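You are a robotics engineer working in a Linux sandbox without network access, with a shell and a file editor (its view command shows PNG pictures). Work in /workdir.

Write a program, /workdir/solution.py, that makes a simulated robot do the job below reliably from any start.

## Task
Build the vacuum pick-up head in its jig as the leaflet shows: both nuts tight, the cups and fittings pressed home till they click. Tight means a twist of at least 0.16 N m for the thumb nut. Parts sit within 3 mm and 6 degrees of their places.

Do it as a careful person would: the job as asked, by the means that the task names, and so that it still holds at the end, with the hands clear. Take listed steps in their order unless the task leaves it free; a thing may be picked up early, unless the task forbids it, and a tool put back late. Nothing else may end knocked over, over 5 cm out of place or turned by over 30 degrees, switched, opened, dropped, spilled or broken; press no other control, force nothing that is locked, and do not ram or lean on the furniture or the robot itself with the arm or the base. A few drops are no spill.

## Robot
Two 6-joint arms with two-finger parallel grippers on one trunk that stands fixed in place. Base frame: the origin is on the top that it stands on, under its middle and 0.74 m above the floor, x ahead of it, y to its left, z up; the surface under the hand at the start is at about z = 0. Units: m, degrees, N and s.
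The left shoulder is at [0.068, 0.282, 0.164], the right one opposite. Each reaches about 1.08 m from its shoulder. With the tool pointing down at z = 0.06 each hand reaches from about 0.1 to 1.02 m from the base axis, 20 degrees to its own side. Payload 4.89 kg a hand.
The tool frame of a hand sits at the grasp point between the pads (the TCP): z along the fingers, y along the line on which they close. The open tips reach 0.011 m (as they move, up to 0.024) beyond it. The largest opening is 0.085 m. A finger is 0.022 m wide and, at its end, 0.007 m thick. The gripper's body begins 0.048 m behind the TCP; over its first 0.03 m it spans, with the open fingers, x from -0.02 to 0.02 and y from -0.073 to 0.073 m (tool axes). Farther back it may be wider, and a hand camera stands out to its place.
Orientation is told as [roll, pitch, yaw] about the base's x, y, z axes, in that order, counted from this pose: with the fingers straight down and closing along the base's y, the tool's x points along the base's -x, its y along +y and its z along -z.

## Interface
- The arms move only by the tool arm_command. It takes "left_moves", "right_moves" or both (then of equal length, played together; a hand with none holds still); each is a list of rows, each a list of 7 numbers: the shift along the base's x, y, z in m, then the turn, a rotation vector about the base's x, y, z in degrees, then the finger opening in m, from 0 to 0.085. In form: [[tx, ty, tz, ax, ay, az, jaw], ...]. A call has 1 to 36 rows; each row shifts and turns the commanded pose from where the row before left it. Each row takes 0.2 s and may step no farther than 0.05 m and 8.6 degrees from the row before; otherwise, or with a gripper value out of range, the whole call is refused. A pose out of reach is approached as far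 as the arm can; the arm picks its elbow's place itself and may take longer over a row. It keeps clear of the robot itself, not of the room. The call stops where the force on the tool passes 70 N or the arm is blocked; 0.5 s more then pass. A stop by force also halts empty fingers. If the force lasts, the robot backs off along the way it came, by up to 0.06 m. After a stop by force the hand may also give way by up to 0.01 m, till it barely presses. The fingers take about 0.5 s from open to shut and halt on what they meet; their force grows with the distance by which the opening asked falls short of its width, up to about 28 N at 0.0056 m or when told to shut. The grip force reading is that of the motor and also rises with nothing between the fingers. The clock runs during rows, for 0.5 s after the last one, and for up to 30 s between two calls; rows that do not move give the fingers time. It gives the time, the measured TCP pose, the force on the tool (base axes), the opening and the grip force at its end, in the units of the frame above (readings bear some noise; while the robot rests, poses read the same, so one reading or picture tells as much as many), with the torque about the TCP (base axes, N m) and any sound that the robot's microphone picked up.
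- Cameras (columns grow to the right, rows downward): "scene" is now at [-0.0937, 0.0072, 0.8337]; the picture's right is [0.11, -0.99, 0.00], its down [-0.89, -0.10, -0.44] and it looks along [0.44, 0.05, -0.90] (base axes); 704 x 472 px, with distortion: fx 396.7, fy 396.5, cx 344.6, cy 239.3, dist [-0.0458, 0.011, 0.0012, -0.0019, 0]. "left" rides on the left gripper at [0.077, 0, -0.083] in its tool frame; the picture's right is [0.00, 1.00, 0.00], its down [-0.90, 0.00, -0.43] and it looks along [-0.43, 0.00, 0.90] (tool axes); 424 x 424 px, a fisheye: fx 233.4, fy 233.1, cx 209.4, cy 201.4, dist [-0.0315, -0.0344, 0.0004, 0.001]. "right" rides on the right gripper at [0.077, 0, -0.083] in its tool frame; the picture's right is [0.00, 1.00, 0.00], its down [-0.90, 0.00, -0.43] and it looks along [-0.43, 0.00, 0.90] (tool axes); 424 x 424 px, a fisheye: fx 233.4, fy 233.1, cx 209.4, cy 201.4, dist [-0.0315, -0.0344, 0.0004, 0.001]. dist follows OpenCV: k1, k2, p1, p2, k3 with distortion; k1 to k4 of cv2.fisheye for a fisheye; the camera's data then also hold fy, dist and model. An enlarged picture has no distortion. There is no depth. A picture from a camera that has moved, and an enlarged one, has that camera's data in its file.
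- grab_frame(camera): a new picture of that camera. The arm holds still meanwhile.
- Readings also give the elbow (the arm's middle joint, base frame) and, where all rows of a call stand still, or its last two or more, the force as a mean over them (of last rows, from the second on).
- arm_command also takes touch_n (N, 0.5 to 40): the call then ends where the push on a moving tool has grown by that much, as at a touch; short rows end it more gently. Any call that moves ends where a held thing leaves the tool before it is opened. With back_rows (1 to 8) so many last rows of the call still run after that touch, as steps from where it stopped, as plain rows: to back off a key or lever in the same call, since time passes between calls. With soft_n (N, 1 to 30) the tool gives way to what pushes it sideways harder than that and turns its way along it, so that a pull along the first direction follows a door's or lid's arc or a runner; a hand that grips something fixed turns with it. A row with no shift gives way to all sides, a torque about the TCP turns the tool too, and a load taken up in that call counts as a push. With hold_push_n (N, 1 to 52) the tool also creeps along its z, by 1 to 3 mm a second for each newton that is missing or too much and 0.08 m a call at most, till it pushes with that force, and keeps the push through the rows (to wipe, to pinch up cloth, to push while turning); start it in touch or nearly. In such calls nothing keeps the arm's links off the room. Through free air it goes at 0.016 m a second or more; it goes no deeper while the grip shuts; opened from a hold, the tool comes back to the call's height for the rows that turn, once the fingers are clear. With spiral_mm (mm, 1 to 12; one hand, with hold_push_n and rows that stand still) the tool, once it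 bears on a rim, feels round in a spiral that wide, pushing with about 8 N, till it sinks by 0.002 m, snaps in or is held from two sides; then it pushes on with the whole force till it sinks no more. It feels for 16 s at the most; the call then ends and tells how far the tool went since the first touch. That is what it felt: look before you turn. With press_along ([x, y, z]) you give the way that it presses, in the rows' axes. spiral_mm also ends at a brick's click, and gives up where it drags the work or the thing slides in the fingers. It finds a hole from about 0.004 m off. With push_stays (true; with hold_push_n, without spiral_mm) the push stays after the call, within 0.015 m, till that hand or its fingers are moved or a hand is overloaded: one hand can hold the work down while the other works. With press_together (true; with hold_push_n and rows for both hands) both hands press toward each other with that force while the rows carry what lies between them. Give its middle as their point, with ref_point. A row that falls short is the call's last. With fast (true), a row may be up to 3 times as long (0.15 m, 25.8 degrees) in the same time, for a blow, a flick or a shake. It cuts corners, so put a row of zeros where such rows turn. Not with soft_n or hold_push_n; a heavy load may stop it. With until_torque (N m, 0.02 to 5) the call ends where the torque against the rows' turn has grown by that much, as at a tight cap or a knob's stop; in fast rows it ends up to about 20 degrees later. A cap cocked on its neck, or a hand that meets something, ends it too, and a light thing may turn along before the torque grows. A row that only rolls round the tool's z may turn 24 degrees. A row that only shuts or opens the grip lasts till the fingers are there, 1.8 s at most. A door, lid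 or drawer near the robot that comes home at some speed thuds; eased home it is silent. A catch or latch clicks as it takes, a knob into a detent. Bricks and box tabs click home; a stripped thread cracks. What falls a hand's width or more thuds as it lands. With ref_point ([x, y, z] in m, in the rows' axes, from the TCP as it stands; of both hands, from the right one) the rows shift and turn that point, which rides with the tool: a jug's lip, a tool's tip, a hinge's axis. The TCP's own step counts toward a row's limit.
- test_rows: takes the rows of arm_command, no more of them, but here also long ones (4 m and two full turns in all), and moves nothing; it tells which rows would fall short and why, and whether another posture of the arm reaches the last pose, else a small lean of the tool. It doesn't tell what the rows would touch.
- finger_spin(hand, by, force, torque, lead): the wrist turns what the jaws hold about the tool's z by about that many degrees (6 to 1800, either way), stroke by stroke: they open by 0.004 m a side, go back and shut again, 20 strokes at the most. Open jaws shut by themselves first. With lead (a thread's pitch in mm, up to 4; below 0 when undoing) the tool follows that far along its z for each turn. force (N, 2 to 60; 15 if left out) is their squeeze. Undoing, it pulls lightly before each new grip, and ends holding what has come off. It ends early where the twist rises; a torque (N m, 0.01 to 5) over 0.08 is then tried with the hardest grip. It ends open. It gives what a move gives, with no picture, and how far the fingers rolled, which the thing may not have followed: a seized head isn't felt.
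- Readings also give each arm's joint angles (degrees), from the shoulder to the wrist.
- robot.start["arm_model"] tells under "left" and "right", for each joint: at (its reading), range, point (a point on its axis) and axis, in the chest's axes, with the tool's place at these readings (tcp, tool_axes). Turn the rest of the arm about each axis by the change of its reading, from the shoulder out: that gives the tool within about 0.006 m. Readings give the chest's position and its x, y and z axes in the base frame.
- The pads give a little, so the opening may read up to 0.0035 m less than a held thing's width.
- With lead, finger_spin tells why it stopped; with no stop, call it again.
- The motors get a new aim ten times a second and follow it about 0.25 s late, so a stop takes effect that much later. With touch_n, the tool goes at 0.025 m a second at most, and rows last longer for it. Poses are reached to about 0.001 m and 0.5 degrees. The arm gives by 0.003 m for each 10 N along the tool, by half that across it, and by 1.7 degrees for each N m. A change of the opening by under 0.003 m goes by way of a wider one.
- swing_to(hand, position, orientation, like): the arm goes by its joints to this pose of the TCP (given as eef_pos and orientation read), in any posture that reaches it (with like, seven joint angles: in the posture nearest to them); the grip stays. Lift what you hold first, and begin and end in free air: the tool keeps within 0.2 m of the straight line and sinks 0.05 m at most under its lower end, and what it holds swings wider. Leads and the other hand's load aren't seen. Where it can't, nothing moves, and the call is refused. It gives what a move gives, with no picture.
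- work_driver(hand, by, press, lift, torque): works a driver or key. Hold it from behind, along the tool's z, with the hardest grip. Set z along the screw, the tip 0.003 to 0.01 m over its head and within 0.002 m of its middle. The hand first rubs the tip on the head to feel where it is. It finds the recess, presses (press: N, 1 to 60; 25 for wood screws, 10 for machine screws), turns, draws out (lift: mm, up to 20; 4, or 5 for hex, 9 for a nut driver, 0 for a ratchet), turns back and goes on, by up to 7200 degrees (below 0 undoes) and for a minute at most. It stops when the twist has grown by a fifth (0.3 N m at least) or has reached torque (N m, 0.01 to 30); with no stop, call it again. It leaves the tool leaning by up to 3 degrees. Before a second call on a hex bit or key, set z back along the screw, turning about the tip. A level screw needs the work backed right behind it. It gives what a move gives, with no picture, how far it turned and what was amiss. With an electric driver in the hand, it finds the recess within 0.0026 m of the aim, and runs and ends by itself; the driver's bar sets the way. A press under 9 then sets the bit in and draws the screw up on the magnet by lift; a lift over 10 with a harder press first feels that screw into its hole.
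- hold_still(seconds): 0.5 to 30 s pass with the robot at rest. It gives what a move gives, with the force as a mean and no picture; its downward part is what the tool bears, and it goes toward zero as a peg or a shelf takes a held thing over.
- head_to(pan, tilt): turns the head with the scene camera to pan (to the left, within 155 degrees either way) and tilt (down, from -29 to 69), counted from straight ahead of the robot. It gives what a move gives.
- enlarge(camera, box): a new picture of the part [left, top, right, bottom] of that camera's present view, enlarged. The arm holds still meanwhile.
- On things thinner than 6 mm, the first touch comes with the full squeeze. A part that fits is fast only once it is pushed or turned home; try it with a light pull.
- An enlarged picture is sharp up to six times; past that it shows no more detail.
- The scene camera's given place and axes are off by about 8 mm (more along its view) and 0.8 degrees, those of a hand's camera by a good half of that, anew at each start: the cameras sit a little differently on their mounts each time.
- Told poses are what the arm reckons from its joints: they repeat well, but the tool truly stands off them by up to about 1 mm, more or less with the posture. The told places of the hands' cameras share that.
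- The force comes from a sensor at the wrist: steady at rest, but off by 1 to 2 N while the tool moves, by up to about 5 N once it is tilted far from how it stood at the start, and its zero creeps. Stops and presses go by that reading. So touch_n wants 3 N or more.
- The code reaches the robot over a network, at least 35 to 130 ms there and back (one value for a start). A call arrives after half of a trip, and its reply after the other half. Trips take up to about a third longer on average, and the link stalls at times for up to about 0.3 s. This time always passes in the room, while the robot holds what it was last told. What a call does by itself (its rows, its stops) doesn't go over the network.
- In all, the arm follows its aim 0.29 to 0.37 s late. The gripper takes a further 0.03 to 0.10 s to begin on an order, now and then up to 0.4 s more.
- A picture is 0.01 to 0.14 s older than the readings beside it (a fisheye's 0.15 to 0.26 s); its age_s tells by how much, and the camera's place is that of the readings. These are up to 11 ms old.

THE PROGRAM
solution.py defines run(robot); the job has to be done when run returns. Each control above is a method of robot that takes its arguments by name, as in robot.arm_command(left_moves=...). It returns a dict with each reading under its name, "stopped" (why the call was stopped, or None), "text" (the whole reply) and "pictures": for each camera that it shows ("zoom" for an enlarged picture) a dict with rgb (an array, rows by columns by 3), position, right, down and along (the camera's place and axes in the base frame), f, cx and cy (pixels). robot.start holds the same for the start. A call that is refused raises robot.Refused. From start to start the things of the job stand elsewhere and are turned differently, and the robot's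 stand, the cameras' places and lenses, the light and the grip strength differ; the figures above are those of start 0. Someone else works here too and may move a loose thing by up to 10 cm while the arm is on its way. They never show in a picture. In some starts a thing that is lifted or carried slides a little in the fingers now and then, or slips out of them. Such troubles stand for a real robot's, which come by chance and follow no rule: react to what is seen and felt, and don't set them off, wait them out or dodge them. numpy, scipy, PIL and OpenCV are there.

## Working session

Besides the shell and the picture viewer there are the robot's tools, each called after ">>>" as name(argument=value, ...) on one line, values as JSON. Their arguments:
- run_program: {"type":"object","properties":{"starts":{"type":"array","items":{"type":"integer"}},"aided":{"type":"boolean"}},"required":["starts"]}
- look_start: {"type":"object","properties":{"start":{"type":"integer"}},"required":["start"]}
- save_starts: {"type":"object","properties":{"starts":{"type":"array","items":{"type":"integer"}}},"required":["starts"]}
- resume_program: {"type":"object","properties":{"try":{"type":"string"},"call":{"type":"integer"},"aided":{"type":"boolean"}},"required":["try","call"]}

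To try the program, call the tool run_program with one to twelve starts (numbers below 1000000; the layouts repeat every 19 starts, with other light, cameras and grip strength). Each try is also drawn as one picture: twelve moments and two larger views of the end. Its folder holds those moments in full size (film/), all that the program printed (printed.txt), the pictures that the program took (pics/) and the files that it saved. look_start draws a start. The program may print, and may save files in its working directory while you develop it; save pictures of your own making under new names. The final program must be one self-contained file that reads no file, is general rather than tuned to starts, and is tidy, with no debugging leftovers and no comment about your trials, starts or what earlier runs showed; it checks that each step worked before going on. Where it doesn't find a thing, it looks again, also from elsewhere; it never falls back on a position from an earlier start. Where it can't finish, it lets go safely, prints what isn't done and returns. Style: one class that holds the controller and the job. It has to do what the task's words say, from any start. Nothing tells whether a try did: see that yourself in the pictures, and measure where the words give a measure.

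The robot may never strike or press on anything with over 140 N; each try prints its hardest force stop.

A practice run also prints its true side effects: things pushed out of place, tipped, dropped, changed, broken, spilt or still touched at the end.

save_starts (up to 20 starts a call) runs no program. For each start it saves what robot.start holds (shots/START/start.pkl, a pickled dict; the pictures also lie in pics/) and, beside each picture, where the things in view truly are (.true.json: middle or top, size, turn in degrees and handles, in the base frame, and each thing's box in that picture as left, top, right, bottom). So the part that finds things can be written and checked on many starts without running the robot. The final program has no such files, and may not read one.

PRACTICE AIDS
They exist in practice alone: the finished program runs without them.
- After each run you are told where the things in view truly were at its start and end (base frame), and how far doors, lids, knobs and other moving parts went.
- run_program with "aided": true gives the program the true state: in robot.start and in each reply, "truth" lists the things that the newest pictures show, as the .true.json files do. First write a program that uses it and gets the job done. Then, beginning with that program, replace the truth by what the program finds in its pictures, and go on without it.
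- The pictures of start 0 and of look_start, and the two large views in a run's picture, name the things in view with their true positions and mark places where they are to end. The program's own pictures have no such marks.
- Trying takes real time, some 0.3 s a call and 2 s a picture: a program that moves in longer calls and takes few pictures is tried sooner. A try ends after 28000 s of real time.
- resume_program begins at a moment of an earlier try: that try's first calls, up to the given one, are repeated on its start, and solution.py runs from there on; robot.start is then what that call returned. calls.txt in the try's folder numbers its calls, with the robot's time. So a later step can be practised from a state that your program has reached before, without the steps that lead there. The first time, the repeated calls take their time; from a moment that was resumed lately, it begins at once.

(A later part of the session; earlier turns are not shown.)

```bash
cd /workdir; sed -n 420,800p main.py
```

```text
    """The cover's frame is in the middle of its underside; a side that shows ends at the lower edge."""
    eye = carried(np.linalg.inv(pose), view.pose[:3, 3])
    return joined([(bottom if (eye - top[0, 0]) @ top[2, 0] > 0 else top, "blue")
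                   for top, bottom in zip(rectangle(*COVER_SIZE), rectangle(*COVER_SIZE[:2]))])


def screw_outline(*_):
    return joined([(circle((x * JIG_SCREW[0], y * JIG_SCREW[1], 0), 0.004, 24), "") for x in (-1, 1) for y in (-1, 1)])


def jig_outline(*_):
    return joined([(piece, "") for piece in rectangle(*JIG_SIZE, -0.0004) + [screw_outline()[0]]])


def board_outline(*_):
    return joined([(piece, "") for piece in rectangle(*BOARD_SIZE)])


OUTLINES = {"jig": jig_outline, "manifold": ring_outline, "cover": cover_outline}


def silhouette(view, pose, kind):
    """The mask of a round part's paint as the view would show it."""
    part = ROUND[kind]
    mask = np.zeros(view.size[::-1], np.uint8)
    circles = [project(view, carried(pose, circle((0, 0, z), r, 32)[0])) for z, r in part.profile]
    eye = carried(np.linalg.inv(pose), view.pose[:3, 3])
    heights = np.array(part.profile)[:, 0]
    middles = (heights[1:] + heights[:-1]) / 2
    for k in np.argsort(-np.abs(middles - eye[2])):
        fill_hull(mask, np.r_[circles[k], circles[k + 1]], part.painted[0] <= middles[k] <= part.painted[1])
    return mask


def round_outline(kind, floor=-1.0, whole=False):
    """The outline of a round part's paint above the floor; with whole, its other rims and sides too."""
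    part = ROUND[kind]

    def outline(view, pose):
        eye = carried(np.linalg.inv(pose), view.pose[:3, 3])
        pieces = [circle((0, 0, z), r, int(r * 9000)) for z, r in part.profile + part.holes]
        for (z0, r0), (z1, r1) in zip(part.profile, part.profile[1:]):
            if z1 - z0 < 0.002:
                continue
            cosine = (r0 + (r1 - r0) / (z1 - z0) * (eye[2] - z0)) / max(np.hypot(*eye[:2]), 1e-6)
            for side in (-1, 1) if abs(cosine) < 0.95 else ():
                out = heading(bearing(eye) + side * np.degrees(np.arccos(cosine)))
                pieces.append(line(r0 * out + (0, 0, z0), r1 * out + (0, 0, z1), out, int((z1 - z0) * 1400)))
        shape = np.concatenate(pieces, 1)
        points, _, outward = shape
        sight = (eye - points) / np.linalg.norm(eye - points, axis=1, keepdims=True)
        x, y, z = np.moveaxis(points + np.geomspace(0.0004, 0.04, 30)[:, None, None] * sight, -1, 0)
        in_sight = (np.hypot(x, y) > np.interp(z, *np.transpose(part.profile), 0, 0) - 1e-4).all(0)
        mask = silhouette(view, pose, kind)
        depth = cv2.distanceTransform(mask, cv2.DIST_L2, 3) + cv2.distanceTransform(1 - mask, cv2.DIST_L2, 3)
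        world = carried(pose, points)
        pixels = project(view, world)
        outside = project(view, carried(pose, points + 0.0004 * outward)) - pixels
        outside = pixels + 2.5 * outside / np.maximum(np.linalg.norm(outside, axis=1, keepdims=True), 1e-9)
        at, beyond = (tuple(np.clip(np.round(p), 0, view.size - 1).astype(int).T[::-1]) for p in (pixels, outside))
        painted = (points[:, 2] >= part.painted[0]) & (points[:, 2] <= part.painted[1])
        border, above = painted & (depth[at] < 1.5) & (mask[beyond] == 0), world[:, 2] > floor
        return joined([(shape[:, above & border], part.paint), (shape[:, above & in_sight & ~border & whole], "")])

    return outline


def overlap(view, pose, kind, margin=0):
    """How well a round part's paint agrees with the picture (1 at best), for shifts of up to margin pixels."""
    mask = silhouette(view, pose, kind)
    left, top, width, height = cv2.boundingRect(mask)
    if width == 0:
        return np.zeros((2 * margin + 1,) * 2, np.float32)
    rim = max(2, int(0.002 * pixels_per_metre(view, pose[:3, 3])))
    shape = np.pad(mask[top:top + height, left:left + width], rim)
    halo = cv2.dilate(shape, np.ones((2 * rim + 1,) * 2, np.uint8)) - shape
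    pattern = (shape / shape.sum() - 0.7 * halo / halo.sum()).astype(np.float32)
    paint = np.pad(view.paints[ROUND[kind].paint].astype(np.float32), margin + rim)
    return cv2.matchTemplate(paint[top:top + height + 2 * (margin + rim), left:left + width + 2 * (margin + rim)],
                             pattern, cv2.TM_CCORR)


def matched(view, pose, kind, within):
    """The pose of a round part, slid at its height to where its paint shows, and how well that agrees."""
    middle = carried(pose, (0, 0, np.mean(ROUND[kind].painted)))
    margin = int(within * pixels_per_metre(view, middle))
    _, score, _, best = cv2.minMaxLoc(overlap(view, pose, kind, margin))
    there = on_plane(view, project(view, middle) + best - margin, middle[2])
    return rigid(place=there - middle) @ pose, score


# ---------------------------------------------------------------- recognising things
def spot_long(view, kind, z):
    """Rough poses of a long thing that lies flat with its frame at this height."""
    if kind == "jig":
        return [level(p.place, p.angle) for p in patches(view, view.paints["white"], z, 0.012)
                if 0.24 < p.long < 0.31 and 0.07 < p.short < 0.125 and p.place[0] < 0.45]
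    if kind == "cover":
        size = int(0.008 * view.f * -view.pose[2, 2] / (view.pose[2, 3] - z)) | 1     # wider than the manifold's blue rings
        mask = cv2.morphologyEx(view.paints["blue"].astype(np.uint8), cv2.MORPH_OPEN,
                                cv2.getStructuringElement(cv2.MORPH_ELLIPSE, (size, size)))
        return [level(p.place - (0, 0, COVER_SIZE[2]), p.angle) for p in patches(view, mask, z + COVER_SIZE[2], 0.0015)
                if 0.18 < p.long < 0.29 and p.short < 0.06]
    oranges, blues = ([p.place for p in patches(view, view.paints[colour], z, 1.5e-4) if p.long < 0.03]
                      for colour in ("orange", "blue"))
    return [level((orange + far) / 2, bearing(orange - far)) @ rigid(place=(0.018, -PORT_ROW, 0))
            for orange, far in product(oranges, blues)
            if abs(span(orange, far) - 0.072) < 0.008 and any(span(near, (orange + far) / 2) < 0.004 for near in blues)]


def pose_long(views, kind, rise):
    """The pose of a long thing and the share of it that fits. From one view it is taken to lie as it is laid out,
    give or take the rise; with more views it may lie anyhow, though rather level."""
    height, reaches = LONG[kind].height, (0.012, 0.006, 0.003, 0.0015)[kind != "cover":]
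    if len(views) == 1:
        starts = [(rough, (0.01, 0.01, rise, 0, 0, 3)) for rough in spot_long(views[0], kind, height)]
    else:
        roughs = [next(chain(*(spot_long(view, kind, height + rise) for view in views)), None) for rise in RISES]
        starts = [(rough @ level((0, 0, 0), roll=roll), (0.01, 0.01, 0.01, 8 * free, 5 * free, 3))
                  for rough in roughs if rough is not None for roll, free in ((0, 0), (0, 1), (-40, 1), (40, 1))]
    pose, share = max((fit(views, OUTLINES[kind], start, slack, reaches) for start, slack in starts),
                      key=lambda found: found[1] + 0.02 * (lean(found[0]) < 0.01), default=(None, 0))
    if kind == "cover" and share and lean(pose) > 90:
        pose = pose @ level((0, 0, COVER_SIZE[2]), roll=180)
    return pose, share


def spot_round(view, kind):
    """Scores and rough poses of the parts of a kind that stand as they are laid out."""
    part = ROUND[kind]
    middle = np.mean(part.painted)
    found = [matched(view, rigid(place=patch.place - (0, 0, middle)), kind, 0.006)
             for patch in patches(view, view.paints[part.paint], part.foot + middle, 4e-5)
             if patch.long < 0.06 and not patch.cut]
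    return [(score, pose) for pose, score in found if score > 0.4]


def spot_board(places):
    """The pose of a board, from the places of the parts in its pockets."""
    places = [place[:2] for place in places if any(0.04 < span(place, other) < 0.058 for other in places)]
    if len(places) < 5:
        return []
    (x, y), sides, angle = cv2.minAreaRect(np.float32(places) * 1000)
    if not np.allclose(np.sort(sides)[::-1] / 1000, BOARD_POCKETS, atol=0.01):
        return []
    return [level((x / 1000, y / 1000, BOARD_TOP), angle + 90 * (sides[1] > sides[0]))]


def pose_round(views, masks, kind, place):
    """The pose of a round part that lies anyhow near a place, or None; masks show where it may be in the views."""
    part = ROUND[kind]
    steps = np.arange(-0.03, 0.031, 0.003)
    spots = grid(place[0] + steps, place[1] + steps, np.arange(0.004, 0.09, 0.003))
    votes = [sampled(cv2.GaussianBlur(np.float32(mask), (0, 0), 0.004 * pixels_per_metre(view, place)), project(view, spots))
             for view, mask in zip(views, masks)]
    centre = spots[np.argmax(np.sqrt(np.add(votes, 0.01)).prod(0) * (1 - 12 * span(spots.T, place)))]

    coarse = [Record(pose=view.pose, f=view.f / 3, centre=(view.centre - 1) / 3, size=view.size // 3, paints={
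        part.paint: cv2.resize(np.float32(view.paints[part.paint]), None, fx=1 / 3, fy=1 / 3, interpolation=cv2.INTER_AREA)})
        for view in views]
    shifts = grid(*[np.arange(-0.012, 0.0121, 0.001)] * 3)
    moves = [project(view, centre + shifts) - project(view, centre) for view in coarse]
    margin = int(np.abs(moves).max()) + 1
    trials = []
    for k, pitch in enumerate(np.degrees(np.arccos(np.linspace(1, -1, 260)))):
        pose = level(centre, 137.5 * k, pitch) @ rigid(place=(0, 0, -np.mean(part.painted)))
        scores = sum(sampled(overlap(view, pose, kind, margin), move + margin) for view, move in zip(coarse, moves))
        trials.append((scores.max(), rigid(place=shifts[scores.argmax()]) @ pose))
    picks = []
    for _, pose in sorted(trials, key=lambda trial: -trial[0]):
        if len(picks) < 10 and all(pose[:3, 2] @ other[:3, 2] < 0.9 for other in picks):
            picks.append(pose)

    best, least, slack = None, 1.15, (0.003, 0.003, 0.003, 10, 10, 0)
    for pose in picks:
        pose, _ = fit(views, round_outline(kind), pose, slack, (0.0025, 0.0012))
        pose, share = fit(views, round_outline(kind, whole=True), pose, slack, (0.0012, 0.0007))
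        score = share + np.mean([overlap(view, pose, kind)[0, 0] for view in views])
        if score > least and rims(kind, pose)[:, 2].min() > -0.003:
            best, least = pose, score
    if best is None:
        return None
    yaw, pitch = bearing(best[:3, 2]), lean(best)
    if kind == "buffer" and pitch > 90:
        yaw, pitch = yaw + 180, 180 - pitch
    pitch = 0 if pitch < 6 else 180 if pitch > 174 else pitch
    return level(carried(best, (0, 0, part.length / 2)), yaw, pitch) @ rigid(place=(0, 0, -part.length / 2))


# ---------------------------------------------------------------- ways to grip
# Each gives the tool's pose, the width between the pads, whether the part can go to its seat in this grip,
# a cost and, for a round part, the tool's pitch for setting it down.
def long_grasps(kind, pose, turn):
    """By the long sides; a thing that leans may need a grip that is shallow, askew or near an end."""
    thing = LONG[kind]
    yaw, pitch, roll = Rotation.from_matrix(pose[:3, :3]).as_euler("ZYX", degrees=True)
    tilts = {np.clip(share * wrapped(roll, 90), -30, 30) for share in (1, 0.6, 0.3, 0)}
    for along, tilt, depth in product(np.arange(-thing.span, thing.span + 0.01, 0.02), tilts,
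                                      (thing.depth, 0.003, 0.0015, -0.003, -0.01)):
        axes = tool_axes(yaw, pitch, tilt) @ level((0, 0, 0), turn)[:3, :3]
        x, y, z = (carried(pose, grid([along], *thing.section)) @ axes).T
        tips = depth + max(z[y > y.max() - 0.002].min(), z[y < y.min() + 0.002].min())
        yield Record(tool=rigid(axes, axes @ (x.mean(), y.mean(), tips - tip_reach(np.ptp(y)))), width=np.ptp(y),
                     final=lean(pose) < 5 and depth == thing.depth and abs(along) < 0.05,
                     cost=500 * abs(along) + 2 * abs(wrapped(roll - tilt, 90)) + 150 * (1 - depth / thing.depth))


def seating_grasps(kind, pose):
    """From above, for a part that stands."""
    part = ROUND[kind]
    pitches = () if lean(pose) > 30 else (0,) if kind == "nut" else (0, -8, -15, -22)
    for yaw, pitch, higher in product(range(0, 360, 15), pitches, (0, 0.004)):
        bite = part.bite + higher - 0.7 * FINGER_HALF_WIDTH * np.sin(np.radians(pitch))
        off_flats = kind in ("fitting", "silencer") and yaw % 60 != 30
        yield Record(tool=pose @ grasp_pose(np.array([0, 0, bite]), yaw, pitch, part.width), width=part.width,
                     rest=pitch, final=True, cost=25 * off_flats - 2 * pitch + 15000 * higher)


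def turning_grasps(kind, pose):
    """By the sides with a pitched tool, to stand a lying part up or lay down one that is on its head."""
    part, axis = ROUND[kind], pose[:3, 2]
    waist = carried(pose, [(0, 0, z) for z in np.arange(*part.waist, 0.001)])
    surface, fingers = rims(kind, pose), finger_points(part.width)
    floor = max(surface[:, 2].min(), 0)
    yaws = range(0, 360, 30) if abs(axis[2]) > 0.999 else (bearing(axis), bearing(axis) + 180)
    ends = [(0, 200), (-90, 400), (90, 400)] + [(180, 200)] * (kind == "buffer")
    for yaw, pitch, (end, cost) in product(yaws, (PITCH_RANGE[0], -28, -15, 0, 15, 30), ends):
        rest = pitch + wrapped(end - np.degrees(np.arctan2(axis @ heading(yaw), axis[2])))
        if not PITCH_RANGE[0] <= rest <= PITCH_RANGE[1]:
            continue
        up = tool_axes(0, rest)[2]
        for point, depth in product(waist[::2], (-0.002, 0, 0.0015, 0.0025, 0.004)):
            tool = grasp_pose(point + depth * tool_axes(yaw, pitch)[:, 2], yaw, pitch, part.width)
            tool = raised(tool, max(0, floor + 0.001 - carried(tool, fingers)[:, 2].min()))
            inverse = np.linalg.inv(tool)
            x, _, z = carried(inverse, waist).T
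            hold = np.sum((np.abs(x) < FINGER_HALF_WIDTH) * np.clip((tip_reach(part.width) - z) / 0.002, 0, 1))
            if hold >= 3 and (carried(inverse, surface) @ up).min() < (fingers @ up).min() + 0.001:
                yield Record(tool=tool, width=part.width, rest=rest, final=False,
                             cost=cost - 12 * min(hold, 12) + 0.3 * (abs(pitch) + abs(rest)))


def shifting_grasps(kind, pose):
    """From above by any two sides, to take a part out of a corner."""
    surface = rims(kind, pose)
    middle = carried(pose, (0, 0, np.mean(ROUND[kind].waist)))
    for turn, ahead, depth in product(range(0, 360, 15), (0, -0.007, 0.007), (0.005, 0.002)):
        yaw = bearing(pose[:3, 2]) + turn
        across = (surface - middle) @ heading(yaw + 90)
        point = middle + ahead * heading(yaw) + (across.max() + across.min()) / 2 * heading(yaw + 90) - (0, 0, depth)
        yield Record(tool=grasp_pose(point, yaw, 0, np.ptp(across)), width=np.ptp(across), rest=0, final=False,
                     cost=500 + 2 * abs(wrapped(turn, 90)) + 3000 * (abs(ahead) - depth))


class HeadBuilder:
    """Drives the arms and cameras and does the job."""

    def __init__(self, robot):
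        self.robot = robot
        self.now = robot.start
        chest = np.array(self.now["chest position"])
        self.foot = {hand: (chest + self.now["arm_model"][hand]["point"][0]) * [1, 1, 0] for hand in SIDE}
        self.lens = dict(robot.start["pictures"])
        self.jaw = {hand: WIDE_OPEN for hand in SIDE}
        self.mount = {hand: rigid(CAMERA_AXES, CAMERA_PLACE) for hand in SIDE}
        self.scene_mount = np.eye(4)
        self.gain = {}              # each camera's white balance
        self.calibrated = set()
        self.hand = None            # the working hand; the other one is parked
        self.seen = {}              # by kind, the poses of what lies on the table
        self.astray = np.array([0.3, 0.0, 0.0])     # where the thing in work was last known to be
        self.jig = None             # the jig's pose as measured from close by
        self.manifold = None
        self.held = None            # the held thing's kind, its pose in the tool's frame and the grasp that took it
        self.origin = {}            # where the long things were first taken up
        self.blocked = []           # tool poses at which the fingers met something
        self.clicked = False
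        self.shifts = Counter()     # by step, how often its part has shifted in the fingers
        self.built = []             # the steps of the leaflet that are done

    # ------------------------------------------------------------ the arms
    def pose(self, hand=None):
        hand = hand or self.hand
        roll, pitch, yaw = self.now[hand + "_orientation"]
        return rigid(tool_axes(yaw, pitch, roll), self.now[hand + "_eef_pos"])

    def opening(self):
        return self.now[self.hand + "_grip_width"]

    def arm_bearing(self, place, hand=None):
        """The bearing of the arm's plane when its tool is at this place."""
        hand = hand or self.hand
        aside = np.degrees(np.arcsin(min(1.0, WRIST_OFFSET / span(place, self.foot[hand]))))
        return wrapped(bearing(place - self.foot[hand]) + SIDE[hand] * aside)

    def nearest_column(self, place):
        """Distance and bearing to the nearest upright part of the robot itself."""
        column = min((np.zeros(3), *self.foot.values()), key=lambda column: span(column, place))
        return span(column, place), bearing(column - place)

    def path(self, hand, start, goal, step=0.04):
        """Poses along a straight line; the wrist turns the way that keeps it off its stops."""
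        ends = np.array([tool_angles(start), tool_angles(goal)])
        for angles, pose in zip(ends, (start, goal)):
            arm = self.arm_bearing(pose[:3, 3], hand)
            angles[0] = arm + wrapped(angles[0] - arm)
        shift = goal[:3, 3] - start[:3, 3]
        count = int(max(np.linalg.norm(shift) / step, np.abs(ends[1] - ends[0]).sum() / 8)) + 1
        return [rigid(tool_axes(*(ends[0] + share * (ends[1] - ends[0]))), start[:3, 3] + share * shift)
                for share in np.arange(1, count + 1) / count]

    def way(self, start, goal, floor):
        """Poses that lead to a goal: up to the floor, away from the robot's columns, across and down."""
        def clear(pose):
            pose = cleared(pose, floor)
            distance, direction = self.nearest_column(pose[:3, 3])
            return [pose, rigid(place=-(0.2 - distance) * heading(direction)) @ pose] if distance < 0.17 else [pose]

        if span(start[:3, 3], goal[:3, 3]) < 0.01 and apart(start, goal)[1] < 15:
            return [goal]
        return clear(start) + clear(goal)[::-1] + [goal]

    def rows(self, hand, poses):
        rows, before = [], self.pose(hand)
        for pose in poses:
            turn = Rotation.from_matrix(pose[:3, :3] @ before[:3, :3].T).as_rotvec(degrees=True)
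            rows.append([float(v) for v in (*(pose[:3, 3] - before[:3, 3]), *turn, self.jaw[hand])])
            before = pose
        return rows

    def play(self, hand, poses, **options):
        rows = self.rows(hand, poses)
        for first in range(0, len(rows), 36):
            self.now = self.robot.arm_command(**{hand + "_moves": rows[first:first + 36]}, **options)
            self.clicked |= any(sound in str(self.now.get("heard")) for sound in ("snap", "click"))
            if self.now["stopped"]:
                break
        if self.held and (self.opening() < 0.003 or "left the tool" in str(self.now["stopped"])):
            self.astray, self.held = self.held_pose()[:3, 3], None
            raise Setback("it slipped out of the fingers")

    def move(self, *goals, step=0.04, **options):
        """Goes through free air by these poses and comes to rest at the last."""
        for goals in (goals, goals[-1:]):
            poses = [self.pose()]
            for goal in goals:
                poses += self.path(self.hand, poses[-1], goal, step) + [goal]
            self.play(self.hand, poses[1:] + [goals[-1]], **options)
            distance, angle = apart(self.pose(), goals[-1])
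            if distance < 0.004 and angle < 3 and not self.now["stopped"]:
                return
            if self.now["stopped"] or distance > 0.015:
                break
        raise Setback(f"the {self.hand} hand did not get to its goal ({self.now['stopped'] or 'out of reach'})")

    def go(self, goal, floor, step=0.04):
        self.move(*self.way(self.pose(), goal, floor), step=step)

    def reachable(self, goals, floor):
        """Whether the hand can go to these poses in turn."""
        poses = [self.pose()]
        for goal in goals:
            for stage in self.way(poses[-1], goal, floor):
                if max(apart(poses[-1], stage)) > 1e-4:
                    poses += self.path(self.hand, poses[-1], stage)[::-6][::-1]
        try:
            verdict = self.robot.test_rows(**{self.hand + "_moves": self.rows(self.hand, poses[1:] or poses)[:36]})
        except self.robot.Refused:
            return False
        return "fall short" not in verdict["text"]

    def feel_to(self, goal, force, step=0.003):
        """Goes toward a pose till the tool meets this force; tells how far short it stopped."""
        self.play(self.hand, self.path(self.hand, self.pose(), goal, step), touch_n=force)
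        short = self.pose()[:3, 3] - goal[:3, 3]
        if not self.now["stopped"] and np.linalg.norm(short) > 0.0015:
            self.play(self.hand, [rigid(place=short) @ self.pose()])
        return np.linalg.norm(short)

    def settle(self, goal, heights):
        """Comes down over a pose in short steps, each of which takes out what the last one missed."""
```

```bash
cd /workdir; sed -n 800,1160p main.py
```

```text
        """Comes down over a pose in short steps, each of which takes out what the last one missed."""
        for height in heights:
            self.move(raised(goal, height), touch_n=8)

    def set_jaw(self, opening):
        self.jaw[self.hand] = float(np.clip(opening, 0, WIDE_OPEN))
        self.play(self.hand, [self.pose()])

    def swing(self, hand, direction, radius, height):
        """Turns the whole arm about its foot, the tool pointing down and facing outward."""
        here = self.pose(hand)
        arm = self.arm_bearing(here[:3, 3], hand)
        reach = np.sqrt(max(span(here[:3, 3], self.foot[hand]) ** 2 - WRIST_OFFSET ** 2, 0))
        yaw, pitch, roll = tool_angles(here)
        start = np.array([arm, reach, here[2, 3], wrapped(yaw - arm), pitch, roll])
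        change = np.array([direction, radius, height, 0, 0, 0]) - start
        shift = np.radians(abs(change[0])) * (max(reach, radius) + 0.03) + np.hypot(*change[1:3])
        count = int(max(shift / 0.048, (abs(change[0] + change[3]) + np.abs(change[4:]).sum()) / 8)) + 1
        poses = []
        for share in np.arange(1, count + 1) / count:
            arm, reach, z, twist, pitch, roll = start + share * change
            place = self.foot[hand] + reach * heading(arm) + WRIST_OFFSET * heading(arm - 90 * SIDE[hand])
            poses.append(rigid(tool_axes(arm + twist, pitch, roll), place + [0, 0, z]))
        self.play(hand, poses)
        if self.now["stopped"]:
            raise Setback(f"the {hand} arm was stopped ({self.now['stopped']})")

    def park(self, hand):
        """Swings the arm to the back, where its shoulder and its shadow are off the work."""
        here = self.pose(hand)
        self.play(hand, self.path(hand, here, cleared(here, min(0.38, here[2, 3] + 0.12))))
        self.swing(hand, 0, 0.42, 0.40)
        self.swing(hand, 166 * SIDE[hand], 0.50, 0.45)
        self.hand = None

    def use(self, hand):
        if hand != self.hand:
            if self.hand:
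                self.park(self.hand)
            self.swing(hand, 0, 0.42, 0.40)
            self.hand = hand
            self.swing(hand, -40 * SIDE[hand], 0.44, 0.22)
        if self.built and hand not in self.calibrated:
            self.calibrate()

    def hand_for(self, place, nearest=0.42):
        """The hand for work at a place: the present one if it has room there."""
        hands = self.calibrated if self.calibrated and not self.built else SIDE
        spans = {hand: span(place, self.foot[hand]) for hand in SIDE}
        if self.hand and nearest < spans[self.hand] < 0.86:
            return self.hand
        return min(hands, key=lambda hand: (spans[hand] > 0.86, abs(spans[hand] - 0.62)))

    # ------------------------------------------------------------ the cameras
    def look(self, points, camera=None):
        """An enlarged, white-balanced view that holds these points."""
        camera = camera or self.hand
        lens = self.lens[camera]
        if camera == "scene":
            eye = rigid(np.array([lens["right"], lens["down"], lens["along"]]).T, lens["position"])
        else:
            eye = self.pose() @ self.mount[camera]
        flat = project(Record(pose=eye, f=1.0, centre=0.0), points)
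        low, high = np.clip([flat.min(0), flat.max(0)], -1.6, 1.6)
        window = np.array([low, [high[0], low[1]], high, [low[0], high[1]]])
        if lens["model"] == "fisheye":
            radius = np.linalg.norm(window, axis=1, keepdims=True) + 1e-9
            angle = np.arctan(radius)
            window = window / radius * angle * (1 + lens["dist"][0] * angle ** 2 + lens["dist"][1] * angle ** 4)
        pixels = window * lens["f"] + [lens["cx"], lens["cy"]]
        size = np.array(lens["rgb"].shape[1::-1])
        low = np.clip(np.floor([pixels[[0, 3], 0].mean(), pixels[[0, 1], 1].mean()]), 0, size - 24)
        high = np.clip(np.ceil([pixels[[1, 2], 0].mean(), pixels[[2, 3], 1].mean()]), low + 24, size)
        picture = self.robot.enlarge(camera=camera, box=[float(v) for v in (*low, *high)])["pictures"]["zoom"]
        return self.view_of(camera, picture)

    def view_of(self, camera, picture):
        rgb = cv2.GaussianBlur(np.asarray(picture["rgb"], np.float32), (0, 0), 0.9)
        if camera not in self.gain:
            wood = np.median(rgb[(rgb[..., 0] > 1.2 * rgb[..., 2]) & (rgb[..., 1] > 50)], axis=0)
            self.gain[camera] = (WOOD / WOOD[1] * wood[1] / wood).astype(np.float32)
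        rgb = rgb * self.gain[camera]
        axes = Rotation.from_matrix(np.array([picture["right"], picture["down"], picture["along"]]).T).as_matrix()
        view = Record(camera=camera, rgb=rgb, paints=paints(rgb), f=picture["f"], boxes=[],
                      centre=np.array([picture["cx"], picture["cy"]]), size=np.array(rgb.shape[1::-1]))
        if camera == "scene":
            view.pose = self.scene_mount @ rigid(axes, picture["position"])
        else:
            view.tool = rigid(axes @ CAMERA_AXES.T, self.pose()[:3, 3])
            view.pose = view.tool @ self.mount[camera]
            view.boxes = gripper_boxes(view.tool, self.opening())
        return view

    def look_at(self, kind, pose, margin):
        window = LONG[kind].window if kind in LONG else BOXES[kind][0]
        return self.look(carried(pose, corners(*window, np.array([margin, margin, min(margin, 0.004)]))))

    def rings_view(self, margin=0.007):
        view = self.look_at("manifold", self.manifold, margin)
        view.boxes += self.built_boxes() + (boxes_of(self.held.kind, self.held_pose()) if self.held else [])
        return view

    def head_views(self):
        """The table as the head camera sees it with both arms parked."""
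        if self.hand:
            self.park(self.hand)
        self.now = self.robot.head_to(pan=0, tilt=64)
        self.lens["scene"] = self.robot.grab_frame(camera="scene")["pictures"]["scene"]
        return [self.look(corners((0.04, y - 0.2, 0), (0.56, y + 0.2, 0)), "scene") for y in (0, 0.27, -0.27)]

    def facing(self, place):
        """A yaw at which the hand's camera is clear of the robot and sees this place."""
        distance, direction = self.nearest_column(place)
        arm = self.arm_bearing(place)
        return arm + np.clip(wrapped(direction - arm), -115, 115) if distance < 0.2 else arm

    def overview(self, place):
        """A wide view of the table round a place, or none if the hand cannot get there."""
        place = np.array([min(place[0], 0.46), place[1], 0.02])
        self.use(self.hand_for(place, 0.3))
        self.jaw[self.hand] = WIDE_OPEN
        distance, direction = self.nearest_column(place)
        for back in (0, 0.05, 0.1):
            aside = max(0, 0.18 - distance) * heading(direction) + back * heading(self.arm_bearing(place))
            stand = rigid(tool_axes(self.facing(place)), place - aside + (0, 0, 0.2))
            if self.reachable([stand], 0.2):
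                self.go(stand, 0.2)
                return [self.look(carried(level(place, self.facing(place)), corners((-0.15, -0.15, 0), (0.15, 0.15, 0))))]
        return []

    def close_views(self, place, size=0.035):
        """Up to three close views, from different sides, of what lies this far round a place."""
        self.use(self.hand_for(place))
        self.jaw[self.hand] = WIDE_OPEN
        height, views = max(0.106, self.headroom() + 0.015, size + 0.04), []
        for yaw in self.facing(place) + np.array([0, -50, 50]):
            for back in (0.015, 0.05, 0.085):
                stand = rigid(tool_axes(yaw), (*(place - back * heading(yaw))[:2], height))
                if self.reachable([stand], height):
                    self.go(stand, height)
                    window = corners((-size, -size, -place[2]), (size, size, 0.06 - place[2]))
                    views.append(self.look(carried(level(place, yaw), window)))
                    break
        return views

    def search(self):
        """Views in which to look for a thing: round where it was last, from the head, then all over the table."""
        yield from self.overview(self.astray)
        yield from self.head_views()
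        for place in SWEEP:
            yield from self.overview(place)

    def calibrate(self):
        """Fits the hand camera's mount to pictures of the manifold's rings from all round."""
        middle = carried(self.manifold, (0, PORT_ROW, 0))
        arm = self.arm_bearing(middle)
        self.jaw[self.hand] = WIDE_OPEN
        views = []
        for turn, pitch, height, ahead in ((0, 0, 0.17, 0), (-60, -15, 0.11, -0.01), (-130, 0, 0.10, 0.03), (-60, 0, 0.09, 0),
                                           (0, 15, 0.10, 0.02), (65, 0, 0.08, -0.02), (130, 0, 0.11, 0.03)):
            for pitch in (pitch, -10):
                stand = rigid(tool_axes(arm + turn, pitch), middle + ahead * heading(arm + turn) + (0, 0, height))
                if self.reachable([stand], 0):
                    self.move(stand)
                    views.append(self.rings_view(0.022))
                    break
        manifold, share = fit(views, ring_outline, self.manifold, (0.01, 0.01, 0, 0, 0, 3),
                              (0.025, 0.015, 0.008, 0.004, 0.002, 0.001), (0.005, 0.005, 0.005, 0.7, 0.7, 0.7))
        if share < 0.6 or len(views) < 5:
            raise Setback(f"the {self.hand} camera could not be calibrated")
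        self.manifold = manifold
        self.mount[self.hand] = np.linalg.inv(views[0].tool) @ views[0].pose
        self.calibrated.add(self.hand)

    # ------------------------------------------------------------ what is where
    def seat(self, step, z=None):
        """The pose of a step's part with its foot at this height over the manifold, or else at home."""
        kind, x, y = step
        return self.manifold @ level((x, y, SEAT[kind][1] if z is None else z), 90 * (kind in ROUND))

    def to_do(self, kind=None):
        return [step for step in LEAFLET if step not in self.built and kind in (None, step[0])]

    def things(self):
        """Kind and pose of all that is known to be on the table."""
        things = [(kind, pose) for kind, poses in self.seen.items() for pose in poses]
        return things + [(step[0], self.seat(step) if step[0] in SEAT else self.manifold) for step in self.built]

    def obstacles(self):
        return [box for kind, pose in self.things() for box in boxes_of(kind, pose)] + [BEYOND]

    def built_boxes(self):
        return [box for step in self.built[1:] if step[0] != "buffer" for box in boxes_of(step[0], self.seat(step))]

    def headroom(self):
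        """The height from which on things pass over all that stands on the table."""
        return max([0.048] + [pose[2, 3] + high[2] for pose, _, high in self.built_boxes()]) + 0.012

    def survey(self):
        """Takes stock of the table with the head camera."""
        views = self.head_views()
        seen = {kind: [pose for view in views for pose in spot_long(view, kind, thing.height)][:1]
                for kind, thing in LONG.items()}
        taken = [box for kind, poses in seen.items() for pose in poses for box in boxes_of(kind, pose)]
        seen.update({kind: [] for kind in ROUND}, rests=list(seen["cover"]), board=[])
        found = [(score, kind, pose) for view in views for kind in ROUND for score, pose in spot_round(view, kind)]
        for _, kind, pose in sorted(found, key=lambda entry: -entry[0]):
            if gap(pose[None, :3, 3], taken) > 0.011 and self.nearest_column(pose[:3, 3])[0] > 0.085:
                seen[kind].append(pose)
                taken.append((pose, (-0.004, -0.004, -1), (0.004, 0.004, 1)))
        for kinds in BOARDS:
            for board in spot_board([pose[:3, 3] for kind in kinds for pose in seen[kind]]):
                seen["board"].append(board)
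                seen.update({kind: [rigid(board[:3, :3], pose[:3, 3]) for pose in seen[kind]] for kind in kinds})
        self.seen = seen

    def measure_jig(self):
        """Measures the jig from close by, and by it the head camera's error."""
        rough = self.seen["jig"][:]
        jig, views = self.approach("jig")
        if fit(views, screw_outline, jig, (0.0005, 0.0005, 0, 0, 0, 0), (0.001,))[1] < 0.4:
            raise Setback("the jig's screws are not where they should be")
        shift = rigid(place=jig[:3, 3] - (rough or [jig])[0][:3, 3])
        self.scene_mount = shift @ self.scene_mount
        self.seen = {kind: [shift @ pose for pose in poses] for kind, poses in self.seen.items()}
        self.jig, self.seen["jig"] = jig, [jig]

    def measure_boards(self, views):
        """Corrects the boards that these views show, with the parts in their pockets."""
        for board in self.seen["board"]:
            pose, share = fit(views, board_outline, board, (0.003, 0.003, 0, 0, 0, 1), (0.006, 0.003, 0.0015))
            if share > 0.5:
                shift, boxes = pose @ np.linalg.inv(board), boxes_of("board", board)
                self.seen = {kind: [shift @ other if gap(other[None, :3, 3], boxes) < 0.001 else other for other in poses]
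                             for kind, poses in self.seen.items()}

    def track_manifold(self):
        """Follows the manifold's play in its jig."""
        pose, share = fit([self.rings_view()], ring_outline, self.manifold, (0.001, 0.001, 0, 0, 0, 0.3))
        if share > 0.5 and apart(pose, self.jig @ rigid(place=JIG_NEST))[0] < 0.003:
            self.manifold = pose

    def unexplained(self, view, kind):
        """The mask of a part's paint, without the known things that have it."""
        paint = ROUND[kind].paint
        margin = 0.006 if view.camera == "scene" else 0.003
        known = np.zeros(view.size[::-1], np.uint8)

        def mark(boxes, margin, value):
            for pose, low, high in boxes:
                fill_hull(known, project(view, carried(pose, corners(low, high, margin))), value)

        if paint == "white":
            mark(boxes_of("jig", self.jig), margin, 1)
            mark([(self.manifold, (*low[:2], 0), high) for low, high in BOXES["manifold"]], -0.002, 0)
        mark([(self.manifold @ level((x, PORT_ROW, 0)), (-0.009, -0.009, 0), (0.009, 0.009, 0))
              for x, other in PORTS if other == kind], margin, 1)
        for other, pose in self.things():
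            if (other in ROUND and paint in (ROUND[other].paint, "white")) or (other, paint) == ("cover", "blue"):
                mark(boxes_of(other, pose), margin, 1)
        return view.paints[paint] & (known == 0)

    def hunt(self, kind):
        """The pose of a round part that has gone astray."""
        tried = []
        for view in self.search():
            for step in self.to_do(kind) if view.camera != "scene" else ():
                if self.sits(view, step):
                    return self.seat(step)
            found = [patch for patch in patches(view, self.unexplained(view, kind), 0.02, 3e-5) if patch.long < 0.08
                     and self.nearest_column(patch.place)[0] > 0.06 and gap(patch.place[None], [BEYOND]) > 0
                     and not hidden(view, patch.place[None])[0]]
            for patch in sorted(found, key=lambda patch: (0.02 + span(patch.place, self.astray)) / patch.area)[:4]:
                if any(span(patch.place, place) < 0.015 for place in tried):
                    continue
                tried.append(patch.place)
                views = self.close_views(patch.place)
                if len(views) < 2:
                    continue
                self.measure_boards(views)
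                pose = pose_round(views, [self.unexplained(view, kind) for view in views], kind, patch.place)
                if pose is not None and all(span(pose[:3, 3], self.seat(step)[:3, 3]) > 0.004 or
                                            pose[2, 3] > self.seat(step)[2, 3] + 0.004
                                            for step in self.built if step[0] == kind):
                    self.seen[kind] = [other for other in self.seen[kind] if apart(pose, other)[0] > 0.008]
                    return pose
        raise Setback("it is nowhere to be seen")

    def approach(self, kind):
        """Brings the hand over a long thing; returns its pose and the views that show it."""
        last_seen, self.seen[kind] = self.seen[kind], []
        for rough in chain(last_seen, (pose for view in self.search() for pose in spot_long(view, kind, LONG[kind].height))):
            self.astray = place = rough[:3, 3]
            self.use(self.hand_for(place, 0.24))
            self.jaw[self.hand] = WIDE_OPEN
            self.go(rigid(tool_axes(self.lengthwise(rough)), place + (0, 0, 0.2 if kind == "jig" else 0.16)), 0.15)
            views = [self.look_at(kind, rough, 0.06 if kind == "manifold" else 0.035)]
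            pose, share = pose_long(views, kind, 0 if self.hand in self.calibrated else 0.005)
            if kind in self.origin or (kind == "cover" and share < 0.8):
                views += self.close_views(place, 0.13)
                pose, share = pose_long(views, kind, 0)
            if share > 0.45:
                return pose, views
        raise Setback(f"the {kind} is nowhere to be seen")

    def sits(self, view, step):
        """Whether the view shows a step's part at home."""
        kind, home = step[0], self.seat(step)
        if kind == "cover":
            pose, share = fit([view], cover_outline, home, (0.0005, 0.0005, 0.002, 0, 1, 0.5), (0.003, 0.0015, 0.0007))
            return share > 0.6 and np.all(np.less(apart(pose, home), (0.0035, 2.5)))
        if kind == "buffer":
            top, around = (sampled(view.paints["red"], project(view, carried(home, circle((0, 0, z), radius)[0]))).mean()
                           for z, radius in ((ROUND[kind].length, 0.003), (-SEAT[kind][1], 0.0095)))
            return top > 0.7 and around < 0.08
        pose, share = fit([view], round_outline(kind, self.manifold[2, 3] + 0.001, whole=True), home,
                          (0.0003, 0.0003, 0.002, 0, 0, 0))
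        return -0.004 < pose[2, 3] - home[2, 3] < 0.0025 and share > 0.4 and overlap(view, pose, kind)[0, 0] > 0.5

    def recount(self, kind):
        """Looks which bores hold a part of this kind, since one may have fallen in or out."""
        middle = self.manifold[:3, 3]
        self.use(self.hand_for(middle, 0.3))
        self.jaw[self.hand] = WIDE_OPEN
        self.go(rigid(tool_axes(bearing(self.manifold[:3, 1])), middle + (0, 0, 0.1)), 0.13)
        view = self.look(carried(self.manifold, corners((-0.08, -0.02, 0), (0.08, 0.02, 0.03))))
        self.built = [step for step in self.built if step[0] != kind]
        self.built += [step for step in self.to_do(kind) if self.sits(view, step)]

    # ------------------------------------------------------------ gripping and carrying
    def held_pose(self):
        return self.pose() @ self.held.pose

    def tool_for(self, pose):
        return pose @ np.linalg.inv(self.held.pose)

    def lengthwise(self, pose):
        """The tool's yaw that puts the fingers on the long sides of a thing."""
        return 90 * -SIDE[self.hand] + wrapped(bearing(pose[:3, 0]) - 90, 180)

    def room(self, tool, opening, obstacles):
        """How far the hand stays from the obstacles at this pose."""
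        return gap(carried(tool, np.r_[finger_points(opening), BODY]), obstacles)

    def is_blocked(self, plan):
        """Whether the fingers have met something in much the same grip."""
        return any(apart(plan.tool, tool)[0] < 0.004 and np.abs(np.sum(plan.tool * tool, 0)[:3]).min() > 0.9
                   for tool in self.blocked)

    def plan_long(self, kind, pose):
        """The best way to grip a long thing that has room for the fingers; sets the opening for it."""
        turn = 180 * (abs(wrapped(self.lengthwise(pose) - bearing(pose[:3, 0]))) > 90)
        obstacles = self.obstacles() + [TABLE]
        for plan in sorted(long_grasps(kind, pose, turn), key=lambda plan: plan.cost):
            for play in (0.016, 0.008):
                self.jaw[self.hand] = min(plan.width + play, WIDE_OPEN)
                if not self.is_blocked(plan) and self.room(plan.tool, self.jaw[self.hand], obstacles) > 0.0005:
                    return plan
        self.blocked = []
        raise Setback("there is no way to grip it")
```

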